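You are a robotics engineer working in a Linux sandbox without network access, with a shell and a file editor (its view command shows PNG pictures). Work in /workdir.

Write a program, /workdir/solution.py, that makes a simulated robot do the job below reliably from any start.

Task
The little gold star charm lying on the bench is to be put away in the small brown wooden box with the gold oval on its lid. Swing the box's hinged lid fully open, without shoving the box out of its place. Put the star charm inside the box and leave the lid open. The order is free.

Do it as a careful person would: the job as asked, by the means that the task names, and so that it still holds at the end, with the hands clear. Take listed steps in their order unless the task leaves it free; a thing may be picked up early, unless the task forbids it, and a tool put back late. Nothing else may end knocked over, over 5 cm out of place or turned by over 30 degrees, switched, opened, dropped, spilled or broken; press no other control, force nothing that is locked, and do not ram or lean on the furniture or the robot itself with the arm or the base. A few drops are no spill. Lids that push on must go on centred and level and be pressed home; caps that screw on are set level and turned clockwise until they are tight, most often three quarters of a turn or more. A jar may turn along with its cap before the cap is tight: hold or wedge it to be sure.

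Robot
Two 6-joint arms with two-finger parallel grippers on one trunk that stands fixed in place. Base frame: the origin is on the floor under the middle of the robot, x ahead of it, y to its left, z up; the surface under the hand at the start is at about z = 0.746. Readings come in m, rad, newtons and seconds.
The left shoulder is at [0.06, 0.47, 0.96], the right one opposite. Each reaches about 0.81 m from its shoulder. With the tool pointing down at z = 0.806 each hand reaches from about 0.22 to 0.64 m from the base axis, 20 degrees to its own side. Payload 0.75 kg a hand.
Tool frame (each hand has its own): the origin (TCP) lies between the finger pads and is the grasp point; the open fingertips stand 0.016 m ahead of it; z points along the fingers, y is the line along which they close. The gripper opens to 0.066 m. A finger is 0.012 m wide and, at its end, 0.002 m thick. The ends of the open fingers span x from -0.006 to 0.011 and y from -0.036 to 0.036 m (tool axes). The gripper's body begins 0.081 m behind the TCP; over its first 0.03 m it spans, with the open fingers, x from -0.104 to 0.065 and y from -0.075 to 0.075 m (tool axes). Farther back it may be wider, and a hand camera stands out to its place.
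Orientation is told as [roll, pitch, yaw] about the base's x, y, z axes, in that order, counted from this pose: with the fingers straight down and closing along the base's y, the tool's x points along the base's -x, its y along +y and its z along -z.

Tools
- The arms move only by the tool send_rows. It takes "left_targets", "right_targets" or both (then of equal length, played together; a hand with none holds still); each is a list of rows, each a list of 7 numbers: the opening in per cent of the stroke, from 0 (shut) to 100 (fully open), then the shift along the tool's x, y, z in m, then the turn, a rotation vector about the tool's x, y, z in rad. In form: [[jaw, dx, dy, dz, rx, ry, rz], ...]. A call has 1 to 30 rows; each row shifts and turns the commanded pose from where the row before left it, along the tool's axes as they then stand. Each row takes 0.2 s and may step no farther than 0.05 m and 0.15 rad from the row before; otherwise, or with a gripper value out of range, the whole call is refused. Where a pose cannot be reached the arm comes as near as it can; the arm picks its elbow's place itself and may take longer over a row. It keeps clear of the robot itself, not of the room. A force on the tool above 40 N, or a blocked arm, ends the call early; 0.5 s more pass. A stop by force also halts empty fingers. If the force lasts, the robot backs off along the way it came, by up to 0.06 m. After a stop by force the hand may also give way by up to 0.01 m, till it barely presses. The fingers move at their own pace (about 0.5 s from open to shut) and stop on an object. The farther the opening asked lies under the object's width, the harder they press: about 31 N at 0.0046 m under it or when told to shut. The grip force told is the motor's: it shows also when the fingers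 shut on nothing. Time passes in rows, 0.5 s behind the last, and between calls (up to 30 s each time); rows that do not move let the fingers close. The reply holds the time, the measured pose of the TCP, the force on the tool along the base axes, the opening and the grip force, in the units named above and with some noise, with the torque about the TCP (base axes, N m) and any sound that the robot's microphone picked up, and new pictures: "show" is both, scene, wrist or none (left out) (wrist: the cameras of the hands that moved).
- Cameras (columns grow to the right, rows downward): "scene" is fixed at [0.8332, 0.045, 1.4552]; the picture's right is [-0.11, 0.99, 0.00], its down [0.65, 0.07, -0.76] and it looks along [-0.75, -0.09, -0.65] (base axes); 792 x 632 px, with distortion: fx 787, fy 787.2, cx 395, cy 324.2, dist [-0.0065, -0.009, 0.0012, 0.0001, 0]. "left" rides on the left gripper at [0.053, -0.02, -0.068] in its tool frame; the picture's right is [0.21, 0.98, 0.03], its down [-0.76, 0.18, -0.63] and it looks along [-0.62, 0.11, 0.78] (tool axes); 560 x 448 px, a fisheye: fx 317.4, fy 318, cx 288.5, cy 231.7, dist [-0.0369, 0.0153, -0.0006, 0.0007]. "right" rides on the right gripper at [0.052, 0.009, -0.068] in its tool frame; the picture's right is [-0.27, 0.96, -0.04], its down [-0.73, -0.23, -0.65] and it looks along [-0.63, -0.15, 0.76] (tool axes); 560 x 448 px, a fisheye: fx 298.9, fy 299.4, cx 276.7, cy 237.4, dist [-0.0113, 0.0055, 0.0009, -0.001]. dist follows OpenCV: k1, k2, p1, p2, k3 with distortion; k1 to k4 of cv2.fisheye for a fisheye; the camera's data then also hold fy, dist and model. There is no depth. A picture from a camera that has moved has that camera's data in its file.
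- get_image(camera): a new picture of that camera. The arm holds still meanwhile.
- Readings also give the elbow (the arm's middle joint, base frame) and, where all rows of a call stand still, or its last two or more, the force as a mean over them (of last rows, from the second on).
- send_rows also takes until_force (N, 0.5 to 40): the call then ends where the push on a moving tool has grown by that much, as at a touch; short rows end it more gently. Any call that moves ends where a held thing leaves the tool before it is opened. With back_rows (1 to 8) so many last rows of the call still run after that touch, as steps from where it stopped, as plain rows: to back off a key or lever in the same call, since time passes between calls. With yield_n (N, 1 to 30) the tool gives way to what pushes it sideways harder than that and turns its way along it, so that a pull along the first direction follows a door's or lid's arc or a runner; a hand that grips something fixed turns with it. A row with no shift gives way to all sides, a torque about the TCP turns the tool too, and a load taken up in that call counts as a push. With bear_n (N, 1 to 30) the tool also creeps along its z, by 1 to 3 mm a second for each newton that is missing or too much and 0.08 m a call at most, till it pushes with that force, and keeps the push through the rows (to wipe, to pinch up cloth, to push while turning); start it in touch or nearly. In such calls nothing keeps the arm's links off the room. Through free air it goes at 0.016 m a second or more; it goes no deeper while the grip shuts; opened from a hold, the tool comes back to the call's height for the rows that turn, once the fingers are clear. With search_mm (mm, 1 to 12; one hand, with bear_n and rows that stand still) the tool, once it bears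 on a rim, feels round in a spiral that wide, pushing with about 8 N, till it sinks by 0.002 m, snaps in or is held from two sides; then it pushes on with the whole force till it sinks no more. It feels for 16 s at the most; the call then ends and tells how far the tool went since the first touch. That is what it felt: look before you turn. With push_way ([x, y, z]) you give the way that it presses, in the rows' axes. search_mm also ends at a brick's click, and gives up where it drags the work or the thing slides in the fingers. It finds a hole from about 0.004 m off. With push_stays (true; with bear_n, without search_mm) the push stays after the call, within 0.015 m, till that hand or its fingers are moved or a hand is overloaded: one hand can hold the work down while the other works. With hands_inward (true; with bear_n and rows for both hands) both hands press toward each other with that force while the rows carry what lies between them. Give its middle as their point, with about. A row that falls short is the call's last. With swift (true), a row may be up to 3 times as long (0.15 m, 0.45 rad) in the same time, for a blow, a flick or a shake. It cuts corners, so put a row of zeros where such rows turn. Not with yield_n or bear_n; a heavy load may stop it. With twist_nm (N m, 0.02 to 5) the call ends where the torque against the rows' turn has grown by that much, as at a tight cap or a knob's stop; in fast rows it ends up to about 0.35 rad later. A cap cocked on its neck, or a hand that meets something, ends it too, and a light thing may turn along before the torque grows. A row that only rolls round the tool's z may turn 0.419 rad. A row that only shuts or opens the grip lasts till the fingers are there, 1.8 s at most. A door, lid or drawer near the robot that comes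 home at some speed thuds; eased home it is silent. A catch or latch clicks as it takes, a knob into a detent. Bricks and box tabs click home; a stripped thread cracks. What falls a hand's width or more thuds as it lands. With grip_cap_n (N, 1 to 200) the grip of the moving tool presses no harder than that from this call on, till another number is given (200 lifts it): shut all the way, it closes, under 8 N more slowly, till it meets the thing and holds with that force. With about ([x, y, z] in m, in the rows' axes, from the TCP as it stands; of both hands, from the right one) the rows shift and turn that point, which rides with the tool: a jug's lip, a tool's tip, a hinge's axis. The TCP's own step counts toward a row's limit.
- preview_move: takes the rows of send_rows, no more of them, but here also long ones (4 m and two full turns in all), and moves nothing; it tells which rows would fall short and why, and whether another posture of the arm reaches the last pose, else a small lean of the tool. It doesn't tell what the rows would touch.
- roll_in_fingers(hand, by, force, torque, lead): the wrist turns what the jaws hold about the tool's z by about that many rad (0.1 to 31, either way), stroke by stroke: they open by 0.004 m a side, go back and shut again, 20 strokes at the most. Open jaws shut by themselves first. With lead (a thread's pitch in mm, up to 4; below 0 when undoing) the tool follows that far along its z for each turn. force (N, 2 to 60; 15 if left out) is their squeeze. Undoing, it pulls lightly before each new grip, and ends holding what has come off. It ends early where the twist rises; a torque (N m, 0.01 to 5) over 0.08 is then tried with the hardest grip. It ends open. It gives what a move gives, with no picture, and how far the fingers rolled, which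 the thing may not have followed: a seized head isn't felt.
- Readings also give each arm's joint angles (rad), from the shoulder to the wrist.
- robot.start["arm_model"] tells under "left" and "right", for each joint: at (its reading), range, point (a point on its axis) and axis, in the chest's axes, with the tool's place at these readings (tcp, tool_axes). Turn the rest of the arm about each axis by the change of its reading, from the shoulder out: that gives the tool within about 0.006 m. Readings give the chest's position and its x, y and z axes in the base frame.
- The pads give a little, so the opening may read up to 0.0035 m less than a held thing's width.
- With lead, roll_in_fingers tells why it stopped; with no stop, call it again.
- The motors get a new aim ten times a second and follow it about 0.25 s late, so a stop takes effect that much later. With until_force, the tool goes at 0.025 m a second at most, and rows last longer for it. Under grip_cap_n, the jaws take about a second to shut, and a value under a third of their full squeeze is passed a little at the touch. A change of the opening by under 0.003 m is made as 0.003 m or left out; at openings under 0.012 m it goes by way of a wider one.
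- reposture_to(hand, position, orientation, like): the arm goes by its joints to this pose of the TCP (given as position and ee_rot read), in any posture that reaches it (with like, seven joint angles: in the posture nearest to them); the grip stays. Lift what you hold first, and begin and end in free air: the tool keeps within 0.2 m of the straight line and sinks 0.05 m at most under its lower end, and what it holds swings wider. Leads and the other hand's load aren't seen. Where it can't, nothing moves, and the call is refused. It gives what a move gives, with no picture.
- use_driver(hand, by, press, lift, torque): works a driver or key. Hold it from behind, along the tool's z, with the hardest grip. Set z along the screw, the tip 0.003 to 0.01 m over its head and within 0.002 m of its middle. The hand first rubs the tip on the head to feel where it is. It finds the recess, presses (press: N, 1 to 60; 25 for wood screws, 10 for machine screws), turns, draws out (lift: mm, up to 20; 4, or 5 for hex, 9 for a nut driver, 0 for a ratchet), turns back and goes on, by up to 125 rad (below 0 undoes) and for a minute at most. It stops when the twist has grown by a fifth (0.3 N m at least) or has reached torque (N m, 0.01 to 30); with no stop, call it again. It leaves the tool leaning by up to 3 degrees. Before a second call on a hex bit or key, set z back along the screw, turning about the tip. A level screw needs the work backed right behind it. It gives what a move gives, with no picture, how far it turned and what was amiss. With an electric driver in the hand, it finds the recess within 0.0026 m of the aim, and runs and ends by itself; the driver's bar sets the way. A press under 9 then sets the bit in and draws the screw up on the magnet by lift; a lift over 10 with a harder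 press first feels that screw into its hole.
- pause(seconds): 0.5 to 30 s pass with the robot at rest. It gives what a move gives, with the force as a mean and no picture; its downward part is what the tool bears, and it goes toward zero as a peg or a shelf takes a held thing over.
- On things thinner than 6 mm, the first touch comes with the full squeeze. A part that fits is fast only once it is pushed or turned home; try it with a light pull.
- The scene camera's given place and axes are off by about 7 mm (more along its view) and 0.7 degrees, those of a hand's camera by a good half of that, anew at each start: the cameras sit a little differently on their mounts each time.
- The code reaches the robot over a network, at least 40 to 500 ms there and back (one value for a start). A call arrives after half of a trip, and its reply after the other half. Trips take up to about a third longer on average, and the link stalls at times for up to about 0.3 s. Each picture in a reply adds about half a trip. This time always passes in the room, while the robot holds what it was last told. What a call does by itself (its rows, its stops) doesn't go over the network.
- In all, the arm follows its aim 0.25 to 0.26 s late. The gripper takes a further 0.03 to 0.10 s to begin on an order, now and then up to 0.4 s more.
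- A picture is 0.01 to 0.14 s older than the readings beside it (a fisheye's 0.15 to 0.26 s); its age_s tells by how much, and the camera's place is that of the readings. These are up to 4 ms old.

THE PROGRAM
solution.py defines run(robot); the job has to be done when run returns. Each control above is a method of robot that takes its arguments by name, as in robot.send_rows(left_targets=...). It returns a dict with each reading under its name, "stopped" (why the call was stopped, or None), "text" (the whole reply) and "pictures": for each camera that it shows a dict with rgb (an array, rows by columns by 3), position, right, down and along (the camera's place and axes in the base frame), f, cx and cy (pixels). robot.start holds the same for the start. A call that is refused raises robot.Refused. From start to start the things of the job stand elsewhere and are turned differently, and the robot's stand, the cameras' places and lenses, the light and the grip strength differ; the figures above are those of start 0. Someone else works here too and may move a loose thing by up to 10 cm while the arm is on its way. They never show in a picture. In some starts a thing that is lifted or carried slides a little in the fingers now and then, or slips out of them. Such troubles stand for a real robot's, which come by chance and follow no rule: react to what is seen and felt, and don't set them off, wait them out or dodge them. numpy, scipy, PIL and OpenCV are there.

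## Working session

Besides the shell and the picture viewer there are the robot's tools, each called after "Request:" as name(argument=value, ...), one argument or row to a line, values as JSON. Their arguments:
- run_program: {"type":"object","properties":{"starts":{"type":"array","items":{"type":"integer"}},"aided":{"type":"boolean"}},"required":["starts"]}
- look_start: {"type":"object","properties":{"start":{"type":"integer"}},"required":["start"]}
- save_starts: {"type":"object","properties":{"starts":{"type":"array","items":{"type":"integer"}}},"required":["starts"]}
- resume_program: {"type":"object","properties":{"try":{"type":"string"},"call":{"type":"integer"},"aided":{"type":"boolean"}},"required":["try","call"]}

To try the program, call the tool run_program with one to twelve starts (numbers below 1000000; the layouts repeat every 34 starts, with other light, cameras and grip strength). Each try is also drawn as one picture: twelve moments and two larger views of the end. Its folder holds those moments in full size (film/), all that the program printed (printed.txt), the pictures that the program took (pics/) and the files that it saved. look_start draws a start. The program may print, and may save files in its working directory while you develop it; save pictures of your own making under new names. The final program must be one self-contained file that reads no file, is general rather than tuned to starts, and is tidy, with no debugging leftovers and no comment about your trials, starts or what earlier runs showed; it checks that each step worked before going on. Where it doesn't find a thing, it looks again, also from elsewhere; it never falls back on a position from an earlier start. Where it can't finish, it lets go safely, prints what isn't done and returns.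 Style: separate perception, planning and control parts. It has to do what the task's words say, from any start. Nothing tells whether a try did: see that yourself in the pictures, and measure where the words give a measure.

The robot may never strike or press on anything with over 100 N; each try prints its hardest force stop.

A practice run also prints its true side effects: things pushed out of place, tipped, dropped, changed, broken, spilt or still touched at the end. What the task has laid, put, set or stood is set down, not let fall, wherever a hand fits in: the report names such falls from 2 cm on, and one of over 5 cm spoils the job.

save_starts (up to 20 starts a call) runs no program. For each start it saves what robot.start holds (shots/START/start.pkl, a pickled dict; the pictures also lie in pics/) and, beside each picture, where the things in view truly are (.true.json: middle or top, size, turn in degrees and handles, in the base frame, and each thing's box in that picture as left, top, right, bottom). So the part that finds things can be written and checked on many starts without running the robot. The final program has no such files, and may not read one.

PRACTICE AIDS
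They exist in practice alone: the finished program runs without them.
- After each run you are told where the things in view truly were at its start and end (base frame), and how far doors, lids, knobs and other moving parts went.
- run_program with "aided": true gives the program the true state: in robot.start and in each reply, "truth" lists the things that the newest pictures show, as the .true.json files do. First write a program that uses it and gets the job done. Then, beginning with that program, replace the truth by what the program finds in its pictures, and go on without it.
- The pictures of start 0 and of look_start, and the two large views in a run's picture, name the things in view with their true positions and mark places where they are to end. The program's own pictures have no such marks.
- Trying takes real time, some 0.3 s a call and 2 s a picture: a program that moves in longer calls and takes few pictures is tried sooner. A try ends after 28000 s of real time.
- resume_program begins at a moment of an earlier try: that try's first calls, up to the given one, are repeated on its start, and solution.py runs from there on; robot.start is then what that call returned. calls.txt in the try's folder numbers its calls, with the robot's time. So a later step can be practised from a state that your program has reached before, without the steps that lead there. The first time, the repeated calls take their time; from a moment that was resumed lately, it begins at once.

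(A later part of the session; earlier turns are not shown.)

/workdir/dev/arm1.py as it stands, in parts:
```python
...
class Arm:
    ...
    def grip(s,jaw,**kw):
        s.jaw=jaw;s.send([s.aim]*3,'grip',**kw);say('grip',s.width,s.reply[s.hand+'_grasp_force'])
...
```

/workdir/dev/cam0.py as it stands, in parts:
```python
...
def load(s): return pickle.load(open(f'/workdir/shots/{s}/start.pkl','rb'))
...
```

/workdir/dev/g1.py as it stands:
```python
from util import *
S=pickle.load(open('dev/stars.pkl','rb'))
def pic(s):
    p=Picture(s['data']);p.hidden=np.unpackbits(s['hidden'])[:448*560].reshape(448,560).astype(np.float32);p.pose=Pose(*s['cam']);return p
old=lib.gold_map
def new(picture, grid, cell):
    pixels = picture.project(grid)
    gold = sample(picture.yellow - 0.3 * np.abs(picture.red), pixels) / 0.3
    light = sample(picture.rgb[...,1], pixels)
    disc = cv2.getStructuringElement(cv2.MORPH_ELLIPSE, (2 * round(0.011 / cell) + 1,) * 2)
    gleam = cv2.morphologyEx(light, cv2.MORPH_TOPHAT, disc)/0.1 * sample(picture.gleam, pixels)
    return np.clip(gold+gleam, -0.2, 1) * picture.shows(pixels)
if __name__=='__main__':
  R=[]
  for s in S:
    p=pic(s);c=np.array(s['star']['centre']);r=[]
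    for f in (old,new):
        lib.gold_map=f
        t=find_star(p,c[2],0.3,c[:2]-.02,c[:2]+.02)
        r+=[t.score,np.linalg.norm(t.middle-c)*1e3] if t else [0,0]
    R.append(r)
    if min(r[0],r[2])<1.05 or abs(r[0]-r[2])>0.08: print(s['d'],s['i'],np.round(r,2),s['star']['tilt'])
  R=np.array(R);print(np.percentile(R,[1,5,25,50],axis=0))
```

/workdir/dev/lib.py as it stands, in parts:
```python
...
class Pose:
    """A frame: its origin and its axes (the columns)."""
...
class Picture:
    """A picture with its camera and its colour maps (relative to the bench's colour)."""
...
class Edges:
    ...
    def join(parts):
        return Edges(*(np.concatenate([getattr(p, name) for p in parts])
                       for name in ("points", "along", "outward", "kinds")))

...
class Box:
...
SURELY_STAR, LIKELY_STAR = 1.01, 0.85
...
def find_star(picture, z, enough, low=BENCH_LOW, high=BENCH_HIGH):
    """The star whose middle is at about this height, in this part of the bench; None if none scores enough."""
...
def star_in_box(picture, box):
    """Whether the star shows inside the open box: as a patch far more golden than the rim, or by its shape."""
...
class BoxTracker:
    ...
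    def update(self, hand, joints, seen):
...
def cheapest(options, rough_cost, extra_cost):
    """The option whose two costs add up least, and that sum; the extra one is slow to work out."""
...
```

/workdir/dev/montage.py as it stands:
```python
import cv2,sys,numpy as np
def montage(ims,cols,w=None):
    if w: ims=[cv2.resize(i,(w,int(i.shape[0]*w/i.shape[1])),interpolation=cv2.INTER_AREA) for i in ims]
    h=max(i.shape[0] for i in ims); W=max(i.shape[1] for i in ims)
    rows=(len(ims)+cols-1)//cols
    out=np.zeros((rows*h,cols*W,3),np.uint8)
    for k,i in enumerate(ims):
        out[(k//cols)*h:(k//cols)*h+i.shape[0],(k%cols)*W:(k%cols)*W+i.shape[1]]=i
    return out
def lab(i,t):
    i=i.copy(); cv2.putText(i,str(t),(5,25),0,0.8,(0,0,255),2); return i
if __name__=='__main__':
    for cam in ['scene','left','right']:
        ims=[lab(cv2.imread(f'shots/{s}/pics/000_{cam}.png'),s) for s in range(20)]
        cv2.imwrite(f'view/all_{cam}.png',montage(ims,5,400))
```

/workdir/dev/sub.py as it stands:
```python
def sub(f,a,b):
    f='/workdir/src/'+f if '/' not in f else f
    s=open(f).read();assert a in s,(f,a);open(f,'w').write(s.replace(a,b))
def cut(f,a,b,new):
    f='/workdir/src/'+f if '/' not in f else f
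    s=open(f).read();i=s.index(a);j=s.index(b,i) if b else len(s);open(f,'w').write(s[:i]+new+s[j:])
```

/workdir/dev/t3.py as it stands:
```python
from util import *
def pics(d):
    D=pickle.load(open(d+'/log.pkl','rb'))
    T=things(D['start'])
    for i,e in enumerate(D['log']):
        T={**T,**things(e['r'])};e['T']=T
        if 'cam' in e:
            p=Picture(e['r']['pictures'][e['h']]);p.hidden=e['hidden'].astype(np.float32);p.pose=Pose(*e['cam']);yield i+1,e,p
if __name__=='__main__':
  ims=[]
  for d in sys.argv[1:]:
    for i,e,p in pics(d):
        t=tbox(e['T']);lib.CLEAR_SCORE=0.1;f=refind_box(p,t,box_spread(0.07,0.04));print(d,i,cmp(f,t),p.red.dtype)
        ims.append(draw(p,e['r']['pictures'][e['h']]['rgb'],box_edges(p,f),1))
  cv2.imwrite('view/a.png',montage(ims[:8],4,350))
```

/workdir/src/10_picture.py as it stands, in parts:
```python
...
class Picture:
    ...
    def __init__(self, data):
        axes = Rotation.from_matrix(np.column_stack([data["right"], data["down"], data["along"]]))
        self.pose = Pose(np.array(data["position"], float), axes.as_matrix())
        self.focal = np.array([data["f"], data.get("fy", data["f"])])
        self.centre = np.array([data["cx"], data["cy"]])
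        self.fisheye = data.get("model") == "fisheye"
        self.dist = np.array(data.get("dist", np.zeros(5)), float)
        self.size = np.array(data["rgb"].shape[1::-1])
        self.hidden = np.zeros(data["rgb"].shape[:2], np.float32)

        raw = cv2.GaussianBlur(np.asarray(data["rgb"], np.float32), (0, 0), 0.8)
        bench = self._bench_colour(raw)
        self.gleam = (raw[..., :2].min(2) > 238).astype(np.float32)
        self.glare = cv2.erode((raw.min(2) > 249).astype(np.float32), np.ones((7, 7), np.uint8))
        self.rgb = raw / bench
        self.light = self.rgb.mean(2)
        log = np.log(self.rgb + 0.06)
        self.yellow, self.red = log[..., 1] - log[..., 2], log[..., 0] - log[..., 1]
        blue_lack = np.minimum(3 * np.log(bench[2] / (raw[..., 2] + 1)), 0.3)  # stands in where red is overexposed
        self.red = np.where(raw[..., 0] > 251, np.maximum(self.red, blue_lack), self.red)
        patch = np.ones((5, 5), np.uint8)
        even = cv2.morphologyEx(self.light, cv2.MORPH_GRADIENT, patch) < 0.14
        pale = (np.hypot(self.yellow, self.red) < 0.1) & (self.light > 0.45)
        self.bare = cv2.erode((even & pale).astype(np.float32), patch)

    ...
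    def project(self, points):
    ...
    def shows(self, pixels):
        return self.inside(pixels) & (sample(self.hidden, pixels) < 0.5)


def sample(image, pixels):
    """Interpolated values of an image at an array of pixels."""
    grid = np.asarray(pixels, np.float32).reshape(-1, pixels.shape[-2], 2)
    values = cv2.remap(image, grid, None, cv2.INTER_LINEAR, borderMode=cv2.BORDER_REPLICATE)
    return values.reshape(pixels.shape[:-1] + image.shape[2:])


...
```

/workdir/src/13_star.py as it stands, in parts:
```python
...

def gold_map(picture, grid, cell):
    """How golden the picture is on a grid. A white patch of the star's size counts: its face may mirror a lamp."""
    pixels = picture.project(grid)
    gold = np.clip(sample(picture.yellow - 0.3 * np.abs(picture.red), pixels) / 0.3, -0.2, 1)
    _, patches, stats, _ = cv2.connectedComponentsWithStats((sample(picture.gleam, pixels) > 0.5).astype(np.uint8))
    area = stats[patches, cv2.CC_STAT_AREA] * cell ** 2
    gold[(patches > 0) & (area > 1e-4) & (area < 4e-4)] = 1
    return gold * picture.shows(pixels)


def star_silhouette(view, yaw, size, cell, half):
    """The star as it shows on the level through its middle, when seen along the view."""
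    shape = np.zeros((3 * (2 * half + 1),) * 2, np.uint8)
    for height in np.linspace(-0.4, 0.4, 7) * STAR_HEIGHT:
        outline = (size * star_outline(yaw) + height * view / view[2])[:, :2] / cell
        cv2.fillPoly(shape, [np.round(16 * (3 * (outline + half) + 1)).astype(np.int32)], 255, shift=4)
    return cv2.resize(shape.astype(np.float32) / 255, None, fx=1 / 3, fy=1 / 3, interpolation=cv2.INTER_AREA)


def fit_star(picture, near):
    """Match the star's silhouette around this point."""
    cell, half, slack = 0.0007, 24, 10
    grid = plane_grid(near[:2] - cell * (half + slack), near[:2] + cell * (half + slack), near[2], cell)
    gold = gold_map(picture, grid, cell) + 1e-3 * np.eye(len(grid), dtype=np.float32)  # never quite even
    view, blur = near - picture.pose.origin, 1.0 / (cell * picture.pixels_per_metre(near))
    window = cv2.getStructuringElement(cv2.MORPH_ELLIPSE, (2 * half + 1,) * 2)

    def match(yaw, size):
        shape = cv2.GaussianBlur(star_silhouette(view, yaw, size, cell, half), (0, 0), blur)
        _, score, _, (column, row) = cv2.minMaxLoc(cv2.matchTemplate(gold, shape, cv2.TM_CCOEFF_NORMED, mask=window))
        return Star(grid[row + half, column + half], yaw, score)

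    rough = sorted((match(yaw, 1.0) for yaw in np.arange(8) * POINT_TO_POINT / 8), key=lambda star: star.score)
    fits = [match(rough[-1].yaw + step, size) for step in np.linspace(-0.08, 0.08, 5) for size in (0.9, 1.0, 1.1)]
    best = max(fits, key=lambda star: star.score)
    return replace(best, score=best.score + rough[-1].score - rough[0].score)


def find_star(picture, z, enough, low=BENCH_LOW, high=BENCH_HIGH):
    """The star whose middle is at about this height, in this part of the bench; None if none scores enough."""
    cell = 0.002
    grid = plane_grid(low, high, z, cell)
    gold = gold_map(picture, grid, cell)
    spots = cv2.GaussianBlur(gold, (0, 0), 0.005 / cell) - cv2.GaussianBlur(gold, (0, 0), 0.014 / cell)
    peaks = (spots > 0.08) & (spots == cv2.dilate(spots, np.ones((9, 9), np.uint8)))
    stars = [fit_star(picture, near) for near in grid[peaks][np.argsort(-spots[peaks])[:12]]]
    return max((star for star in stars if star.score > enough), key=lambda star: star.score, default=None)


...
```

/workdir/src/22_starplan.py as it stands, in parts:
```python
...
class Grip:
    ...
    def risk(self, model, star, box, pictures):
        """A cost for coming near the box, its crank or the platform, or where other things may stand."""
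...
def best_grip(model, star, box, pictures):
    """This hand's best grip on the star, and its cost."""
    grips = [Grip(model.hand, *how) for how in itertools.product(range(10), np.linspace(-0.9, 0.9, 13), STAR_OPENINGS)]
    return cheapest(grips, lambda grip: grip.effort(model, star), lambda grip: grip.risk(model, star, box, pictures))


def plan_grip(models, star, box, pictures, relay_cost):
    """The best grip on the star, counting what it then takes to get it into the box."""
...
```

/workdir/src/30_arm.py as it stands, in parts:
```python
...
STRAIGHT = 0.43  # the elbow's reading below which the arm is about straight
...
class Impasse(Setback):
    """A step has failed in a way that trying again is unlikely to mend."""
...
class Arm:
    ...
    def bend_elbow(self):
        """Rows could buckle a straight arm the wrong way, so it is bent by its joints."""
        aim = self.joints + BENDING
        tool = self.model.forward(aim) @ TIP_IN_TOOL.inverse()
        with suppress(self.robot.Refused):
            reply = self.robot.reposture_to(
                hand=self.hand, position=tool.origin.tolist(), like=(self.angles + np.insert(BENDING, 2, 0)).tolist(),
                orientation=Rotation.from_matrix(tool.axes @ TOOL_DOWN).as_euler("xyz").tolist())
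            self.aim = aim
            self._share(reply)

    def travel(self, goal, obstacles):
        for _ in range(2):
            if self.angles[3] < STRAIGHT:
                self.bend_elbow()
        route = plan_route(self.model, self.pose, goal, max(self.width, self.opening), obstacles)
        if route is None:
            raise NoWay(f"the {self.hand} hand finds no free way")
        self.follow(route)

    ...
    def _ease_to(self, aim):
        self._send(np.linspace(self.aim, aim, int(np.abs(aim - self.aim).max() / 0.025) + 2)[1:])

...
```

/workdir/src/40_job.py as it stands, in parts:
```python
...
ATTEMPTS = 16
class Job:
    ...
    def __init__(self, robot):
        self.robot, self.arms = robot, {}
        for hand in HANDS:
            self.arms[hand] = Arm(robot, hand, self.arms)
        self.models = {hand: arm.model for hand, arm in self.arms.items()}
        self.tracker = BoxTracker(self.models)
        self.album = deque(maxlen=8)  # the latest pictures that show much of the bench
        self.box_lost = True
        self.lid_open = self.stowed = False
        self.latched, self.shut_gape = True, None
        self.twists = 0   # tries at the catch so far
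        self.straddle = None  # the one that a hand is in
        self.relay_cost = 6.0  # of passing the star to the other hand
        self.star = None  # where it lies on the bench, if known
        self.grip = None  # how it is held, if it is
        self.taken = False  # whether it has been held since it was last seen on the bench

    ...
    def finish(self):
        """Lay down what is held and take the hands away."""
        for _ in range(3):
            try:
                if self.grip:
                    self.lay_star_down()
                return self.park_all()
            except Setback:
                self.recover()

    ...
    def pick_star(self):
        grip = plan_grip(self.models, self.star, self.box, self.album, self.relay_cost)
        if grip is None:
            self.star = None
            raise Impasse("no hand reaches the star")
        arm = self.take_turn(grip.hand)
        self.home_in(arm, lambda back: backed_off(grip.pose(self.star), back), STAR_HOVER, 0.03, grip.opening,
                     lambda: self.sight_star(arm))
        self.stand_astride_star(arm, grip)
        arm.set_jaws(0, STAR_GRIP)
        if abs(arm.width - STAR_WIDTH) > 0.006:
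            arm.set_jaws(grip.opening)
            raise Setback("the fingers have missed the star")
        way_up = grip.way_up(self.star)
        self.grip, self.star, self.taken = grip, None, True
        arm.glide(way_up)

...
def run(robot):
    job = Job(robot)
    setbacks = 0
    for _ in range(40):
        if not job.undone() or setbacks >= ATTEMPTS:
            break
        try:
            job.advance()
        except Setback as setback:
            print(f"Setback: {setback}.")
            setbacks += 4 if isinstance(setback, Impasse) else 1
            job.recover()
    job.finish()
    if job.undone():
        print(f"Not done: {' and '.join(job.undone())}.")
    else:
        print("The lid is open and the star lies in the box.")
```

```bash
cd /workdir && cat src/22_starplan.py; cat dev/sub.py; python - <<'E'
import pickle,numpy as np
np.set_printoptions(precision=2,suppress=True,linewidth=200)
D=pickle.load(open('runs/045_start53/log.pkl','rb'))
print('start',np.array(D['start']['right_joint angles']),D['start']['right_position'])
for i,e in enumerate(D['log'][:9]):
    print(i+1,e['call'],e['tag'],np.array(e['r']['right_joint angles']),np.array(e['r']['right_position']),np.array(e['r']['left_position']),e['r']['stopped'],{k:(np.round(v,2) if k in('like','position') else len(v)) for k,v in e['kw'].items()})
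print(D['log'][5]['r']['text'][:900])
E
head -12 runs/045_start53/calls.txt | cut -c1-200
```

```text
# ---- the star

STAR_OPENINGS = (0.044, 0.034)
STAR_WIDTH = 0.0245
STAR_HOVER, BOX_HOVER = 0.09, 0.075
CARRY_HEIGHT = 0.11


@dataclass(frozen=True)
class Grip:
    """One finger on a point of the star, the other in the notch across from it, both down on the bench."""
    hand: str
    corner: int  # of the star's outline, toward which the tool's y points
    lean: float  # about the line between the fingers
    opening: float

    def pose(self, star):
        yaw = star.yaw + self.corner * POINT_TO_POINT / 2
        axes = turn(yaw * UP) @ tool_axes([0, 1, 0], -UP) @ turn([0, self.lean, 0])
        lowest_edge, toward_point = 0.005 * np.tanh(2.5 * axes[2, 0]), 0.002 * (-1) ** self.corner
        return Pose(star.middle - STAR_HEIGHT / 2 * UP + axes @ [lowest_edge, toward_point, 0], axes)

    def star_in_hand(self):
        return self.pose(Star(np.zeros(3), 0.0)).inverse()

    def way_up(self, star):
        clear = backed_off(self.pose(star), STAR_HOVER)
        return [clear, clear.shifted((star.middle[2] + CARRY_HEIGHT - clear.origin[2]) * UP)]

    def effort(self, model, star):
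        strain = model.strain(self.pose(star))
        if np.isinf(strain):
            return strain
        strain = max(strain, *map(model.strain, self.way_up(star)))
        return strain + 2.5 * self.lean ** 2 + 80 * (STAR_OPENINGS[0] - self.opening)

    def risk(self, model, star, box, pictures):
        """A cost for coming near the box, its crank or the platform, or where other things may stand."""
        pose = self.pose(star)
        solid = [PLATFORM, *box.blocks().values(), *(Block(box.pose, *part) for part in CRANK)]
        room = min(model.clearance(p, self.opening, solid) for p in [pose, *self.way_up(star)])
        points = pose.to_world(model.hand_points(self.opening))
        low = points[points[:, 2] < star.middle[2] + 0.1]
        in_sweep = Block(box.pose, *CRANK_SWEEP).distance(low).min() < 0.004
        doubt = 0.3 * lowness(model, pose, box) + 10 * unproven(pictures, low)
        return crowding(room - 0.003, 0.02) + 2 * in_sweep + doubt


def best_grip(model, star, box, pictures):
    """This hand's best grip on the star, and its cost."""
    grips = [Grip(model.hand, *how) for how in itertools.product(range(10), np.linspace(-0.9, 0.9, 13), STAR_OPENINGS)]
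    return cheapest(grips, lambda grip: grip.effort(model, star), lambda grip: grip.risk(model, star, box, pictures))


def plan_grip(models, star, box, pictures, relay_cost):
    """The best grip on the star, counting what it then takes to get it into the box."""
    direct = {hand: plan_release(model, box, None)[1] for hand, model in models.items()}
    grips = {hand: best_grip(model, star, box, pictures) for hand, model in models.items()}
    hand, _ = cheapest(HANDS, lambda hand: grips[hand][1],
                       lambda hand: min(direct[hand], relay_cost + direct[other_hand(hand)]))
    return hand and grips[hand][0]


def plan_relay(models, grip, box, pictures):
    """Where to lay the held star so that the other hand can take it."""
    giver, taker = models[grip.hand], models[other_hand(grip.hand)]

    def as_laid(spot):
        return min((Star(spot, yaw) for yaw in np.arange(12) * np.pi / 6),
                   key=lambda star: grip.effort(giver, star) + crowding(room(grip.pose(star)), 0.05))

    def room(pose):
        return min(o.distance(pose.to_world(giver.bulk[::7])).min() for o in obstacles_with(box)[1:]) - 0.01

    def rough_cost(star):
        outward = unit(level(star.middle - taker.shoulder))
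        taking = min(taker.strain(Pose(star.middle, tool_axes(-outward, lean * outward - UP))) + 2.5 * lean ** 2
                     for lean in (0, 0.3, 0.6))
        around = star.middle + np.vstack([star_outline(), 3 * star_outline()])
        return grip.effort(giver, star) + taking + 15 * unproven(pictures, around)

    def risks(star):
        risk = grip.risk(giver, star, box, pictures)
        return risk if np.isinf(risk) else risk + 0.5 * best_grip(taker, star, box, pictures)[1]

    spots = plane_grid([0.25, -0.21], [0.425, 0.21], box.pose.origin[2] + STAR_HEIGHT / 2, 0.035).reshape(-1, 3)
    return cheapest(map(as_laid, spots), rough_cost, risks)[0]


def inner_obstacles(box):
    """The walls, the figure and the lid, in the box's frame."""
    low, high = BODY
    walls = [Block(WORLD, *corners) for gap in np.diag(high - low - WALL)[:2]
             for corners in ((low, high - gap), (low + gap, high))]
    blocks = Box(WORLD, box.angle).blocks()
    return walls + [Block(WORLD, *FIGURE), blocks["lid"], blocks["tab"]]


def plan_release(model, box, held):
    """The hand's pose, in the box's frame, that brings the star nearest to the floor beside the figure, and its cost.

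    The jaws stand across the box and lean away from the lid. held is the star's pose in the hand, if known.
    """
    obstacles = inner_obstacles(box)
    star = (held or WORLD).to_world(np.vstack([star_outline() + side * STAR_HEIGHT / 2 * UP for side in (-1, 1)]))
    hand = model.hand_points(STAR_WIDTH + 0.003)
    points = np.vstack([hand[hand[:, 2] > -0.135], star])
    margins = 0.015 * np.linalg.norm(points, axis=1)
    spots = np.array(list(itertools.product(np.linspace(-0.018, -0.003, 4), (0.029, 0.033, 0.036),
                                            FLOOR + np.linspace(0.008, 0.017, 4))))
    best_spots = {}

    def pose_of(option, spot):
        end, forward, sideways, roll = option
        return Pose(spot * [1, end, 1], tool_axes(heading(roll), [-forward, sideways, -1]))

    def effort(option):
        pose = box.pose @ pose_of(option, spots.mean(0))
        return max(model.strain(pose), model.strain(backed_off(pose, BOX_HOVER)))

    def tightness(option):
        placed = pose_of(option, np.zeros(3)).to_world(points) + spots[:, None] * [1, option[0], 1]
        near = np.min([obstacle.distance(placed.mean(0)) for obstacle in obstacles], axis=0) < 0.02
        clearances = np.min([(o.distance(placed[:, near]) - margins[near]).min(1) for o in obstacles], axis=0)
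        gaps = placed[..., 2].min(1) - FLOOR
        costs = [crowding(clearance, 0.007) + max(130 * gap, -600 * gap) for clearance, gap in zip(clearances, gaps)]
        best_spots[option] = spots[np.argmin(costs)]
        return min(costs)

    rolls = [side * np.pi / 2 + more for side in (-1, 1) for more in np.linspace(-0.5, 0.5, 5)]
    options = itertools.product((-1, 1), (0.22, 0.32, 0.42, 0.52), np.linspace(-0.6, 0.6, 9), rolls)
    best, cost = cheapest(options, effort, tightness)
    return best and pose_of(best, best_spots[best]), cost


def sub(f,a,b):
    f='/workdir/src/'+f if '/' not in f else f
    s=open(f).read();assert a in s,(f,a);open(f,'w').write(s.replace(a,b))
def cut(f,a,b,new):
    f='/workdir/src/'+f if '/' not in f else f
    s=open(f).read();i=s.index(a);j=s.index(b,i) if b else len(s);open(f,'w').write(s[:i]+new+s[j:])
start [1.14 0.98 0.   0.15 0.   2.04 1.14] [0.2888, 0.0293, 1.0045]
1 0.9 s get_image
2 1.5 s get_image
3 2.0 s get_image
4 5.3 s reposture_to
5 6.5 s reposture_to
6 14.0 s send_rows
7 17.4 s reposture_to
8 21.1 s send_rows
9 25.8 s send_rows
10 26.1 s get_image
11 33.7 s send_rows
12 35.3 s send_rowsTraceback (most recent call last):
  File "<stdin>", line 6, in <module>
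KeyError: 'right_joint angles'
```

```bash
cd /workdir && cat src/20_kin.py && sed -n 1,110p src/21_plan.py
```

```text
# ================================================================== planning
# A hand's pose is that of its fingertips: the tool's axes, set midway between the fingers' ends.

TIP_IN_TOOL = Pose(FINGERTIP, np.eye(3))
STROKE = 0.066
FORCE_LIMIT = 40  # the reading at which the robot ends a move
STRETCHED = 0.8  # the elbow's bend below which mere friction reads like a large force
HAND_PARTS = [([-0.038, -0.077, -0.125], [0.038, 0.077, -0.079]),  # the fingers' rail
              ([-0.107, -0.023, -0.145], [-0.030, 0.023, -0.084]),  # the housing on its back
              ([-0.035, -0.035, -0.230], [0.035, 0.035, -0.125])]   # the wrist
LINK_RADIUS = 0.04


def tool_axes(camera_side, pointing):
    """Tool axes whose z points this way and whose x, the camera's side, is nearest to that way."""
    z = unit(pointing)
    y = unit(np.cross(z, camera_side))
    return np.column_stack([np.cross(y, z), y, z])


def backed_off(pose, distance):
    return pose.shifted(-distance * pose.axes[:, 2])


def between(a, b, step=0.02, angle_step=0.1):
    """Poses along the straight way from a to b, without a."""
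    way = a.step_to(b)
    count = int(max(np.linalg.norm(way[:3]) / step, np.linalg.norm(way[3:]) / angle_step)) + 1
    return [a.nudged(way * k / count) for k in range(1, count + 1)]


def skin(low, high, spacing=0.02):
    """Points on the faces of a cuboid."""
    grid = np.array(list(itertools.product(*(np.linspace(a, b, int((b - a) / spacing) + 2)
                                             for a, b in zip(low, high)))))
    return grid[(np.isclose(grid, low) | np.isclose(grid, high)).any(1)]


class ArmModel:
    """An arm's kinematics and shape, and how far each joint truly stands from where it is read.

    Joints: the waist's heading, the upper arm's lean, the elbow's bend, the wrist's roll, pitch and roll.
    """

    def __init__(self, start, hand, camera):
        told = start["arm_model"][hand]
        shoulder, elbow, wrist = np.array(told["point"])[[1, 3, 5]]
        self.hand = hand
        self.shoulder = np.array(start["chest position"]) + shoulder
        self.upper, self.fore = np.linalg.norm(elbow - shoulder), np.linalg.norm(wrist - elbow)
        self.wrist_to_tip = FINGERTIP + UP * np.linalg.norm(told["tcp"] - wrist)
        self.most_pitch, self.most_roll = np.array(told["range"])[5:, 1]
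        self.zeros = np.zeros(6)
        self.eye = camera - FINGERTIP
        self.parts = HAND_PARTS + [([0.03, camera[1] - 0.018, -0.11], camera + [0.015, 0.018, 0.013])]
        self.bulk = np.vstack([skin(*part) for part in self.parts]) - FINGERTIP
        self.finger = np.vstack([finger_section(0, 1, back) for back in np.arange(0, 0.096, 0.005)]) - FINGERTIP

    def elbow(self, joints):
        return self.shoulder + self.upper * (np.sin(joints[1]) * heading(joints[0]) + np.cos(joints[1]) * UP)

    def forward(self, joints):
        forearm = Rotation.from_euler("ZY", [joints[0], joints[1] + joints[2]]).as_matrix()
        axes = forearm @ Rotation.from_euler("ZYZ", joints[3:]).as_matrix()
        return Pose(self.elbow(joints) + self.fore * forearm[:, 2] + axes @ self.wrist_to_tip, axes)

    def inverse(self, pose):
        """Beyond reach, the elbow's bend comes out as zero."""
        x, y, z = pose.to_world(-self.wrist_to_tip) - self.shoulder
        a, b = self.upper, self.fore
        bend = np.arccos(np.clip((x * x + y * y + z * z - a * a - b * b) / (2 * a * b), -1, 1))
        lean = np.arctan2(np.hypot(x, y), z) - np.arctan2(b * np.sin(bend), a + b * np.cos(bend))
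        waist = np.arctan2(y, x)
        wrist = Rotation.from_euler("ZY", [waist, lean + bend]).as_matrix().T @ pose.axes
        return np.array([waist, lean, bend, np.arctan2(wrist[1, 2], wrist[0, 2]),
                         np.arccos(np.clip(wrist[2, 2], -1, 1)), np.arctan2(wrist[2, 1], -wrist[2, 0])])

    def pose_at(self, joints):
        """The true pose at these readings of the joints."""
        return self.forward(joints + self.zeros)

    def joints_for(self, pose):
        return self.inverse(pose) - self.zeros

    def slopes(self, joints):
        """How the hand shifts (rows 0 to 2) and turns (rows 3 to 5) with each joint."""
        here = self.pose_at(joints)
        return np.column_stack([here.step_to(self.pose_at(joints + step)) for step in 1e-4 * np.eye(6)]) / 1e-4

    def leeway(self, joints):
        """How far (rad) the arm is from being stretched, from a straight wrist and from its stops."""
        _, _, bend, twist, pitch, roll = joints
        return np.array([bend - 0.15, 2.6 - bend, 1.9 - abs(twist), pitch - 0.15,
                         self.most_pitch - pitch, self.most_roll - abs(roll)])

    def strain(self, pose):
        """A cost that grows as the leeway shrinks; inf where too little is left for corrections."""
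        leeway = self.leeway(self.joints_for(pose))
        if leeway.min() < 0.17:
            return np.inf
        return float(((0.25 / leeway) ** 2).sum() + 20 * max(0, 0.7 - leeway[0]) ** 2)

    def hand_points(self, width):
        finger = self.finger + [0, width / 2, 0]
        return np.vstack([finger, finger * [1, -1, 1], self.bulk])

    def clearance(self, pose, width, obstacles):
        """The least room around the arm, less what a point is uncertain by so far from the fingertips."""
        local = self.hand_points(width)
        links = np.linspace(pose.to_world(-self.wrist_to_tip), self.elbow(self.inverse(pose)), 12)
        points = np.vstack([pose.to_world(local), links])
        margins = np.r_[0.09 * (np.linalg.norm(local[:, [0, 2]], axis=1) - 0.035),
                        np.full(len(links), LINK_RADIUS + 0.02)]
        return float(min((obstacle.distance(points) - margins).min() for obstacle in obstacles))

    def blocks(self, pose, width):
        """The arm as an obstacle to the other one."""
        tool = pose @ TIP_IN_TOOL.inverse()
        blocks = [Block(tool, *map(np.array, part)) for part in self.parts]
        for back in (0.0, 0.032, 0.064):
            corners = np.vstack([finger_section(width, side, back + k) for side in (-1, 1) for k in (0, 0.032)])
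            blocks.append(Block(tool, corners.min(0), corners.max(0)))
        elbow = self.elbow(self.inverse(pose))
        for end in (self.shoulder, pose.to_world(-self.wrist_to_tip)):
            frame = Pose(elbow, tool_axes(UP + level(elbow - end), end - elbow))
            blocks.append(Block(frame, np.full(3, -LINK_RADIUS), LINK_RADIUS + UP * np.linalg.norm(end - elbow)))
        return blocks


# ---- what is in the way

WORLD = Pose(np.zeros(3), np.eye(3))
PLATFORM = Block(WORLD, np.array([-0.3, -0.62, 0.7]), np.array([0.19, 0.62, 0.838]))  # the robot's own
UNSEEN_BENCH = Block(WORLD, np.array([0.15, -2, 0]), np.array([2, 2, BENCH_Z + 0.16]))
CRANK_SWEEP = np.array([0.04, -0.024, 0.006]), np.array([0.078, 0.024, 0.04])
CRANK = [(np.array([0.04, -0.005, 0.024]), np.array([0.059, 0.022, 0.035])),  # its axle and arm, and its knob
         (np.array([0.052, 0.011, 0.018]), np.array([0.078, 0.024, 0.036]))]


def surroundings(box):
    bench = Block(WORLD, np.array([0.15, -2, 0]), np.array([2, 2, box.pose.origin[2]]))
    return [bench, PLATFORM]


def obstacles_with(box):
    if box is None:
        return [UNSEEN_BENCH, PLATFORM]
    blocks = box.blocks()
    return surroundings(box) + [blocks["body"], blocks["lid"], Block(box.pose, *CRANK_SWEEP)]


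def crowding(clearance, wanted):
    return np.inf if clearance < 0 else 3 * max(0.0, 1 - clearance / wanted) ** 2


def lowness(model, pose, box):
    """A cost for a hand that hangs low over the bench's back, where other things stand."""
    x, _, z = (pose.to_world(model.bulk) - box.pose.origin[2] * UP).T
    return 3 * (np.clip((x - 0.38) / 0.08, 0, 1) * np.clip((0.15 - z) / 0.06, 0, None) ** 2).max()


def cramping(model, pose, width, box):
    return lowness(model, pose, box) + crowding(model.clearance(pose, width, surroundings(box)), 0.02)


def cheapest(options, rough_cost, extra_cost):
    """The option whose two costs add up least, and that sum; the extra one is slow to work out."""
    best, least = None, np.inf
    for cost, option in sorted(((rough_cost(o), o) for o in options), key=lambda pair: pair[0]):
        if cost >= least:
            break
        cost += extra_cost(option)
        if cost < least:
            best, least = option, cost
    return best, least


def leaning_axes(leans, headings=12, rolls=8):
    """Tool axes that point down with these leans, all around and rolled every way."""
    for lean in leans:
        for way, roll in itertools.product(range(headings if lean else 1), range(rolls)):
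            yield (turn(lean * heading(2 * np.pi * way / headings))
                   @ tool_axes(heading(2 * np.pi * roll / rolls), -UP))


def lean_of(pose):
    return float(np.arccos(np.clip(-pose.axes[2, 2], -1, 1)))


# ---- ways through the air

DETOURS = np.array([[0, -1, 0, 0, 0.3, 0], [0, -1.3, 0.9, 0, 0.3, 0]])  # of the joints: upward, and up and inward


def rest_pose(model):
    side = np.sign(model.shoulder[1])
    return Pose(np.array([0.37, 0.44 * side, BENCH_Z + 0.29]), tool_axes([-1, 0, 0], -UP))


def plan_view(model, target, distance, side, obstacles):
    """A pose whose fingers point at the target from this far, so that the camera sees it from about this side."""
    poses = (backed_off(Pose(target, axes), distance) for axes in leaning_axes((0, 0.2, 0.4, 0.6, 0.8)))

    def effort(pose):
        slant = np.linalg.norm(unit(pose.to_world(model.eye) - target) - unit(side))
        return model.strain(pose) + 1.5 * lean_of(pose) ** 2 + 5 * slant ** 2 + 0.3 * pose.axes[0, 0]

    return cheapest(poses, effort, lambda pose: crowding(model.clearance(pose, STROKE, obstacles) - 0.01, 0.03))[0]


def plan_front_view(models, box):
    """A hand and its pose from which the camera looks into the seam under the lid's front edge."""
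    poses = [Pose(box.tab - axes @ [-aside, 0, ahead], axes) for axes in leaning_axes((0, 0.2, 0.4, 0.6), rolls=12)
             for aside, ahead in ((0.0, 0.05), (0.04, 0.04))]

    def effort(option):
        model, pose = models[option[0]], option[1]
        facing = unit(pose.to_world(model.eye) - box.tab) @ box.front
        return model.strain(pose) + lean_of(pose) ** 2 + 150 * (facing - 0.63) ** 2

    def tightness(option):
        model, pose = models[option[0]], option[1]
        return lowness(model, pose, box) + crowding(model.clearance(pose, STROKE, obstacles_with(box)) - 0.005, 0.025)

    return cheapest(itertools.product(models, poses), effort, tightness)[0]


def plan_route(model, start, goal, width, obstacles):
    """Joint angles that lead from one pose to another, arching around what is in the way; None if none do."""
    a, b = model.joints_for(start), model.joints_for(goal)
    share = np.linspace(0, 1, int(np.abs(b - a).max() / 0.08) + 10)[1:, None]
    wanted = min(0.03, *(model.clearance(pose, width, obstacles) - 0.003 for pose in (start, goal)))
    best, most = None, min(wanted, 0.0) - 0.002
    for detour, size in itertools.product(DETOURS, (0, 0.08, 0.16, 0.28, 0.42)):
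        way = a + share * (b - a) + size * np.sqrt(np.abs(np.sin(np.pi * share))) * detour
        if size and min(model.leeway(joints).min() for joints in way) < 0:
            continue
        clearance = min(model.clearance(model.pose_at(joints), width, obstacles) for joints in way)
        if clearance >= wanted:
```

```bash
cd /workdir && python - <<'E'
import pickle,numpy as np,glob
np.set_printoptions(precision=2,suppress=True,linewidth=200)
for d in ['045_start53','043_start53']:
  D=pickle.load(open(f'runs/{d}/log.pkl','rb'))
  print('start',np.array(D['start']['right_joint angles']),D['start']['right_position'])
  for i,e in enumerate(D['log'][:9]):
    if 'right_position' not in e['r']: continue
    print(i+1,e['call'],e['tag'],np.array(e['r']['right_joint angles']),np.array(e['r']['right_position']),np.array(e['r']['left_position']),str(e['r']['stopped'])[:50],{k:(np.round(v,2) if k in('like','position') else len(v)) for k,v in e['kw'].items()})
  print(D['log'][3]['r']['text'][:300])
print(np.array(D['start']['arm_model']['right']['range']))
for f in sorted(glob.glob('shots/*/start.pkl')):
    s=pickle.load(open(f,'rb'))
    for h in('left','right'):
        if s[h+'_joint angles'][3]<0.6: print(f,h,np.array(s[h+'_joint angles']),s[h+'_position'])
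E
cat runs/044_start348/calls.txt | head -9
```

```text
start [1.14 0.98 0.   0.15 0.   2.04 1.14] [0.2888, 0.0293, 1.0045]
4 reposture_to bend_elbow<travel<travel [1.14 1.   0.   0.04 0.   2.18 1.14] [0.28 0.01 1.02] [0.3  0.41 1.04] None {'hand': 5, 'position': array([ 0.24, -0.07,  1.01]), 'like': array([1.14, 0.36, 0.  , 1.2 , 0.  , 1.61, 1.14]), 'orientation': 3}
5 reposture_to bend_elbow<travel<travel [1.14 1.   0.   0.04 0.   2.21 1.14] [0.28 0.01 1.02] [0.3  0.41 1.04] None {'hand': 5, 'position': array([ 0.23, -0.1 ,  1.02]), 'like': array([1.14, 0.38, 0.  , 1.08, 0.  , 1.75, 1.14]), 'orientation': 3}
6 send_rows travel<travel<park [0.14 0.89 0.   0.03 0.01 2.21 0.14] [ 0.57 -0.4   1.08] [0.3  0.41 1.04] stopped in row 30 (right hand): the arm was blocke {'right_targets': 30}
7 reposture_to bend_elbow<travel<travel [0.14 0.13 0.   1.44 0.01 1.61 0.14] [ 0.45 -0.41  1.05] [0.3  0.41 1.04] None {'hand': 5, 'position': array([ 0.45, -0.41,  1.07]), 'like': array([0.14, 0.27, 0.  , 1.08, 0.01, 1.78, 0.14]), 'orientation': 3}
8 send_rows travel<travel<park [ 0.09 -0.15  0.    1.76  0.    1.54  0.09] [ 0.37 -0.44  1.05] [0.3  0.41 1.04] None {'right_targets': 14}
9 send_rows travel<travel<view_from_above [ 0.09 -0.15  0.    1.76  0.    1.54  0.09] [ 0.37 -0.44  1.05] [0.32 0.14 0.93] None {'left_targets': 19}
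clock: 5.3
left_position: [0.299, 0.4067, 1.0443]
left_ee_rot: [0.004, 0.01, -0.001]
left_force: [-1.9, 0.8, -2.0]
left_wrist_torque: [0.01, -0.19, 0.01]
left_width: 0.066
left_grasp_force: 0.0
left_joint angles: [0.26, -0.36, 0.0, 1.99, 0.0, 1.524, 0.258]
left_elbow: [0.0121, 0.4831, 1.262]
right_p
start [1.14 0.98 0.   0.15 0.   2.04 1.14] [0.2888, 0.0293, 1.0045]
4 reposture_to bend_elbow<travel<travel [1.14 1.   0.   0.04 0.   2.18 1.14] [0.28 0.01 1.03] [0.3  0.41 1.04] None {'hand': 5, 'position': array([ 0.27, -0.02,  1.03]), 'like': array([1.14, 0.58, 0.  , 0.8 , 0.  , 1.78, 1.14]), 'orientation': 3}
5 send_rows travel<travel<park [ 0.15  0.89  0.    0.03 -0.    2.21  0.15] [ 0.57 -0.39  1.08] [0.3  0.41 1.04] stopped in row 28 (right hand): the arm was blocke {'right_targets': 28}
6 reposture_to bend_elbow<travel<travel [ 0.15  0.36  0.    1.03 -0.    1.79  0.15] [ 0.5  -0.4   1.07] [0.3  0.41 1.04] None {'hand': 5, 'position': array([ 0.5 , -0.4 ,  1.09]), 'like': array([ 0.15,  0.49,  0.  ,  0.68, -0.  ,  1.96,  0.15]), 'orientation': 3}
7 send_rows travel<travel<park [ 0.09 -0.14  0.    1.75  0.    1.54  0.09] [ 0.37 -0.44  1.05] [0.3  0.41 1.04] None {'right_targets': 19}
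8 send_rows travel<travel<view_from_above [ 0.09 -0.14  0.    1.75  0.    1.54  0.09] [ 0.37 -0.44  1.05] [0.32 0.14 0.94] None {'left_targets': 19}
clock: 5.1
left_position: [0.299, 0.4067, 1.0443]
left_ee_rot: [0.004, 0.01, -0.001]
left_force: [-1.9, 0.8, -2.0]
left_wrist_torque: [0.02, -0.19, 0.01]
left_width: 0.066
left_grasp_force: 0.0
left_joint angles: [0.26, -0.36, 0.0, 1.99, 0.0, 1.524, 0.258]
left_elbow: [0.0121, 0.4831, 1.262]
right_p
[[-3.05  3.05]
 [-1.82  1.22]
 [ 0.    0.  ]
 [ 0.03  3.11]
 [-3.05  3.05]
 [-1.83  2.2 ]
 [-3.05  3.05]]
shots/19/start.pkl right [1.14 0.93 0.   0.22 0.   2.   1.14] [0.2883, 0.0287, 1.0139]
shots/348/start.pkl right [1.   0.85 0.   0.38 0.   1.93 1.  ] [0.3539, -0.0115, 1.0135]
shots/351/start.pkl left [0.99 0.77 0.   0.55 0.   1.84 0.99] [0.3537, 0.0189, 1.009]
shots/53/start.pkl right [1.14 0.98 0.   0.15 0.   2.04 1.14] [0.2888, 0.0293, 1.0045]
shots/8/start.pkl right [1.11 0.81 0.   0.27 0.   2.07 1.11] [0.2903, -0.002, 1.0632]
1 0.9 s get_image
2 1.6 s get_image
3 2.3 s get_image
4 5.8 s reposture_to
5 11.1 s send_rows
6 15.9 s send_rows
7 16.3 s get_image
8 24.2 s send_rows
9 26.4 s send_rows
```

```bash
cd /workdir && python - <<'E'
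import pickle,numpy as np,glob
D=pickle.load(open(f'runs/045_start53/log.pkl','rb'))
for k in (3,4,5,6):
    t=D['log'][k]['r']['text'];print(k+1,'|'.join(l for l in t.split('\n') if not l.startswith(('left_','chest'))));print()
m=D['start']['arm_model']['right'];print(np.round(m['at'],3));print(np.round(m['point'],3));print(np.round(m['axis'],2))
E
```

```text
4 clock: 5.3|right_position: [0.2797, 0.0099, 1.0238]|right_ee_rot: [-0.073, 0.033, 0.0]|right_force: [9.4, 19.6, 13.5]|right_wrist_torque: [0.34, -0.16, 0.0]|right_width: 0.066|right_grasp_force: 0.1|right_joint angles: [1.141, 1.005, 0.0, 0.035, 0.0, 2.183, 1.14]|right_elbow: [0.1791, -0.2112, 1.0709]

5 clock: 6.5|right_position: [0.2774, 0.005, 1.0241]|right_ee_rot: [-0.096, 0.044, 0.0]|right_force: [8.6, 19.5, 12.6]|right_wrist_torque: [0.33, -0.14, -0.03]|right_width: 0.066|right_grasp_force: 0.1|right_joint angles: [1.141, 1.005, 0.0, 0.035, 0.002, 2.21, 1.14]|right_elbow: [0.1791, -0.2112, 1.0709]

6 clock: 14.0|right_position: [0.5662, -0.3976, 1.0843]|right_ee_rot: [0.01, -0.009, 0.002]|right_force: [-15.0, -1.8, -12.5]|right_wrist_torque: [-0.17, 0.34, -0.04]|right_width: 0.066|right_grasp_force: 0.2|right_joint angles: [0.138, 0.892, 0.0, 0.026, 0.012, 2.213, 0.143]|right_elbow: [0.328, -0.4327, 1.1021]|right joints allow a turn about the tool's z of: [0.0, 0.0]|stops so far: 1|stopped in row 30 (right hand): the arm was blocked; the commanded pose is now the measured one

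7 clock: 17.4|right_position: [0.4471, -0.4144, 1.0487]|right_ee_rot: [0.004, 0.042, -0.005]|right_force: [7.8, 2.0, -1.8]|right_wrist_torque: [-0.14, 0.29, -0.01]|right_width: 0.066|right_grasp_force: 0.1|right_joint angles: [0.138, 0.134, 0.0, 1.44, 0.009, 1.609, 0.143]|right_elbow: [0.1581, -0.456, 1.2491]|stops so far: 1

[1.141e+00 9.830e-01 0.000e+00 1.500e-01 1.000e-03 2.036e+00 1.139e+00]
[[ 0.06  -0.47  -0.048]
 [ 0.06  -0.47   0.   ]
 [ 0.06  -0.47   0.   ]
 [ 0.178 -0.213  0.117]
 [ 0.253 -0.048  0.202]
 [ 0.291  0.034  0.244]
 [ 0.29   0.031  0.139]]
[[ 0.    0.    1.  ]
 [-0.91  0.42  0.  ]
 [ 0.    0.    0.  ]
 [-0.91  0.42  0.  ]
 [ 0.38  0.82  0.42]
 [-0.91  0.42  0.  ]
 [-0.01 -0.02 -1.  ]]
```

```bash
cd /workdir && grep -n "gleam\|gold_map\|best_grip\|plan_grip" src/*.py | cut -c1-150; cat > dev/ed.py <<'E'
from sub import *
sub('10_picture.py','''        self.gleam = (raw[..., :2].min(2) > 238).astype(np.float32)
''','''        self.gleam = raw[..., :2].mean(2) / (raw[..., :2].mean(2).max() + 1e-3)  # 1 is the picture's own white
''')
cut('13_star.py','def gold_map(','def star_silhouette','''def gold_map(picture, grid, cell, mirroring):
    """How golden the picture is on a grid. For a star that is mirroring a lamp, small white patches count too."""
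    pixels = picture.project(grid)
    gold = sample(picture.yellow - 0.3 * np.abs(picture.red), pixels) / 0.3
    if mirroring:
        gleam = sample(picture.gleam, pixels)
        disc = cv2.getStructuringElement(cv2.MORPH_ELLIPSE, (2 * round(0.009 / cell) + 1,) * 2)
        gold += np.clip((cv2.morphologyEx(gleam, cv2.MORPH_TOPHAT, disc) - 0.04) / 0.05, 0, 1.2) * (gleam > 0.88)
    return np.clip(gold, -0.2, 1) * picture.shows(pixels)


''')
sub('13_star.py','def fit_star(picture, near):','def fit_star(picture, near, mirroring):')
sub('13_star.py','''    gold = gold_map(picture, grid, cell) + 1e-3''','''    gold = gold_map(picture, grid, cell, mirroring) + 1e-3''')
cut('13_star.py','''    gold = gold_map(picture, grid, cell)
    spots''','    return max((star for star in stars','''    stars = []
    for mirroring in (False, True):
        gold = gold_map(picture, grid, cell, mirroring)
        spots = cv2.GaussianBlur(gold, (0, 0), 0.005 / cell) - cv2.GaussianBlur(gold, (0, 0), 0.014 / cell)
        peaks = (spots > 0.08) & (spots == cv2.dilate(spots, np.ones((9, 9), np.uint8)))
        stars += [fit_star(picture, near, mirroring) for near in grid[peaks][np.argsort(-spots[peaks])[:12]]]
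''')
sub('30_arm.py','''        """Rows could buckle a straight arm the wrong way, so it is bent by its joints."""
''','''        """Rows could buckle a straight arm the wrong way, so it is bent by its joints."""
        self._ease_to(self.joints)
''')
sub('30_arm.py','''        for _ in range(2):
            if self.angles[3] < STRAIGHT:''','''        for _ in range(3):
            if self.angles[3] < STRAIGHT:''')
sub('40_job.py','for _ in range(40):','for _ in range(4 * ATTEMPTS):')
# shun grips that failed
sub('22_starplan.py','''    def effort(self, model, star):
        strain''','''    def likeness(self, other):
        """1 for the same grip, 0 for a quite different one."""
        return max(0.0, 1 - abs(self.lean - other.lean)) * (self.hand == other.hand and self.corner == other.corner)

    def effort(self, model, star):
        strain''')
sub('22_starplan.py','''def best_grip(model, star, box, pictures):
    """This hand's best grip on the star, and its cost."""
''','''def best_grip(model, star, box, pictures, failed=()):
    """This hand's best grip on the star, rather unlike those that have failed, and its cost."""
''')
sub('22_starplan.py','''    return cheapest(grips, lambda grip: grip.effort(model, star), lambda grip: grip.risk(model, star, box, pictures))
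''','''    return cheapest(grips, lambda grip: grip.effort(model, star) + sum(map(grip.likeness, failed)) ** 2,
                    lambda grip: grip.risk(model, star, box, pictures))
''')
sub('22_starplan.py','def plan_grip(models, star, box, pictures, relay_cost):','def plan_grip(models, star, box, pictures, failed, relay_cost):')
sub('22_starplan.py','best_grip(model, star, box, pictures) for hand','best_grip(model, star, box, pictures, failed) for hand')
sub('40_job.py','self.album, self.relay_cost)','self.album, self.grips_tried, self.relay_cost)')
sub('40_job.py','''            raise Impasse("no hand reaches the star")
''','''            raise Impasse("no hand reaches the star")
        self.grips_tried.append(grip)
''')
sub('40_job.py','''        self.grip, self.star, self.taken = grip, None, True
''','''        self.grip, self.grips_tried, self.star, self.taken = grip, [], None, True
''')
sub('40_job.py','''        self.taken = False  # whether''','''        self.grips_tried = []  # since it was last held
        self.taken = False  # whether''')
E
cd dev && python ed.py && cd .. && bash dev/build.sh && grep -ln "find_star" dev/*.py && cat dev/cam0.py | head -20
```

```text
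src/10_picture.py:22:        self.gleam = (raw[..., :2].min(2) > 238).astype(np.float32)
src/13_star.py:32:def gold_map(picture, grid, cell):
src/13_star.py:36:    _, patches, stats, _ = cv2.connectedComponentsWithStats((sample(picture.gleam, pixels) > 0.5).astype(np.uint8))
src/13_star.py:55:    gold = gold_map(picture, grid, cell) + 1e-3 * np.eye(len(grid), dtype=np.float32)  # never quite even
src/13_star.py:74:    gold = gold_map(picture, grid, cell)
src/22_starplan.py:49:def best_grip(model, star, box, pictures):
src/22_starplan.py:55:def plan_grip(models, star, box, pictures, relay_cost):
src/22_starplan.py:58:    grips = {hand: best_grip(model, star, box, pictures) for hand, model in models.items()}
src/22_starplan.py:84:        return risk if np.isinf(risk) else risk + 0.5 * best_grip(taker, star, box, pictures)[1]
src/40_job.py:347:        grip = plan_grip(self.models, self.star, self.box, self.album, self.relay_cost)
dev/g1.py
dev/g3.py
dev/lib.py
dev/s1.py
dev/s4.py
dev/wrap.py
import numpy as np,cv2,pickle,json
from scipy.spatial.transform import Rotation as Rot
R0=np.diag([-1.,1,-1])
def pose(r,h):
    return np.array(r[h+'_position']),Rot.from_euler('xyz',r[h+'_ee_rot']).as_matrix()@R0
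class Cam:
    def __init__(s,p):
        s.rgb=p['rgb'];s.t=np.array(p['position'],float);s.R=Rot.from_matrix(np.c_[p['right'],p['down'],p['along']]).as_matrix()
        s.f=np.array([p['f'],p.get('fy',p['f'])]);s.c=np.array([p['cx'],p['cy']]);s.d=np.array(p['dist']);s.fish=p['model']=='fisheye'
    def pix(s,P):
        if s.fish:
            r=np.hypot(P[...,0],P[...,1])+1e-12;th=np.arctan2(r,P[...,2]);t2=th*th;k=s.d
            xy=P[...,:2]*(th*(1+t2*(k[0]+t2*(k[1]+t2*(k[2]+t2*k[3]))))/r)[...,None]
        else:
            x=P[...,0]/P[...,2];y=P[...,1]/P[...,2];r2=x*x+y*y;k1,k2,p1,p2,k3=s.d
            g=1+r2*(k1+r2*(k2+r2*k3));xy=np.stack([x*g+2*p1*x*y+p2*(r2+2*x*x),y*g+p1*(r2+2*y*y)+2*p2*x*y],-1)
        return xy*s.f+s.c
    def project(s,P): return s.pix((np.asarray(P)-s.t)@s.R)
def load(s): return pickle.load(open(f'/workdir/shots/{s}/start.pkl','rb'))
def truth(s):
```

```bash
cd /workdir && cat > dev/g4.py <<'E'
from util import *
import os
F=[];Tn=[];miss=0;t0=time.time();n=0
for s in sorted(map(int,os.listdir('shots'))):
    st=load(s);T={}
    for f in glob.glob(f'shots/{s}/**/*.true.json',recursive=True):
        j=json.load(open(f));j=j['things'] if isinstance(j,dict) else j
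        T.update({x['name']:x for x in j})
    c=np.array(T['star charm']['centre']) if 'star charm' in T else None
    z=c[2] if c is not None else .752;found=False
    for cam in('scene','left','right'):
        p=Picture(st['pictures'][cam]);stars=[];o=lib.fit_star
        def spy(*a):
            v=o(*a);stars.append((v,a[2]));return v
        lib.fit_star=spy;find_star(p,z,0);lib.fit_star=o;n+=1
        if c is None: print(s,cam,'no truth',max([v.score for v,_ in stars],default=0));continue
        for v,m in stars:
            if np.linalg.norm(v.middle-c)>0.05: F.append((round(v.score,2),s,cam,m))
            elif v.score>SURELY_STAR: found=True
    miss+=not found
print(sorted(F)[::-1][:8],'starts without find',miss,'time per search',(time.time()-t0)/n)
E
cat > dev/g5.py <<'E'
from g1 import *
from t3 import pics
R=[]
for s in S:
    p=pic(s);c=np.array(s['star']['centre']);t=find_star(p,c[2],0.3,c[:2]-.02,c[:2]+.02);R.append((round(t.score,2) if t else 0,s['d'],s['i']))
print(sorted(R)[:18]);del S
E=[];bad=[]
for d in sorted(glob.glob('runs/04[0-35]*')):
    for i,e,p in pics(d):
        if 'box' not in e or e['width']<0.06 or e['box'][2]<1.5 or 'star charm' not in e['T'] or 'music box' not in e['T']: continue
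        b=Box(Pose(*e['box'][:2]),e['box'][2]);s=e['T']['star charm'];inside=s['centre'][2]>e['T']['music box']['centre'][2]-0.01
        sc=[];o=lib.fit_star
        def spy(*a):
            v=o(*a);sc.append(v.score);return v
        lib.fit_star=spy;r=star_in_box(p,b);lib.fit_star=o
        if r!=inside: bad.append((d,i,inside))
        if not inside: E.append(max(sc,default=0))
print(len(E),np.sort(E)[::-1][:8],bad)
E
(python dev/g4.py &  python dev/g5.py; wait)
```

```text
[(0, '039_start1', 115), (0, '041_start12', 61), (0, '041_start12', 67), (0, '041_start12', 69), (0, '041_start12', 74), (0, '041_start12', 82), (0.38, '039_start15', 129), (0.75, '040_start12', 109), (0.84, '040_start12', 92), (0.87, '040_start12', 101), (1.11, '035_start7', 47), (1.19, '039_start19', 119), (1.19, '045_start53', 193), (1.2, '036_start17', 112), (1.2, '040_start11', 65), (1.2, '045_start53', 133), (1.2, '045_start53', 202), (1.2, '045_start53', 268)]
7 [0.72 0.71 0.67 0.66 0.63 0.63 0.62] []
[(1.22, 38, 'right', True), (1.22, 38, 'right', False), (1.18, 4, 'right', False), (1.16, 4, 'right', True), (1.1, 1, 'right', True), (1.1, 1, 'right', False), (1.01, 15, 'scene', False), (1.0, 52, 'right', True)] starts without find 0 time per search 1.2488001942634583
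```

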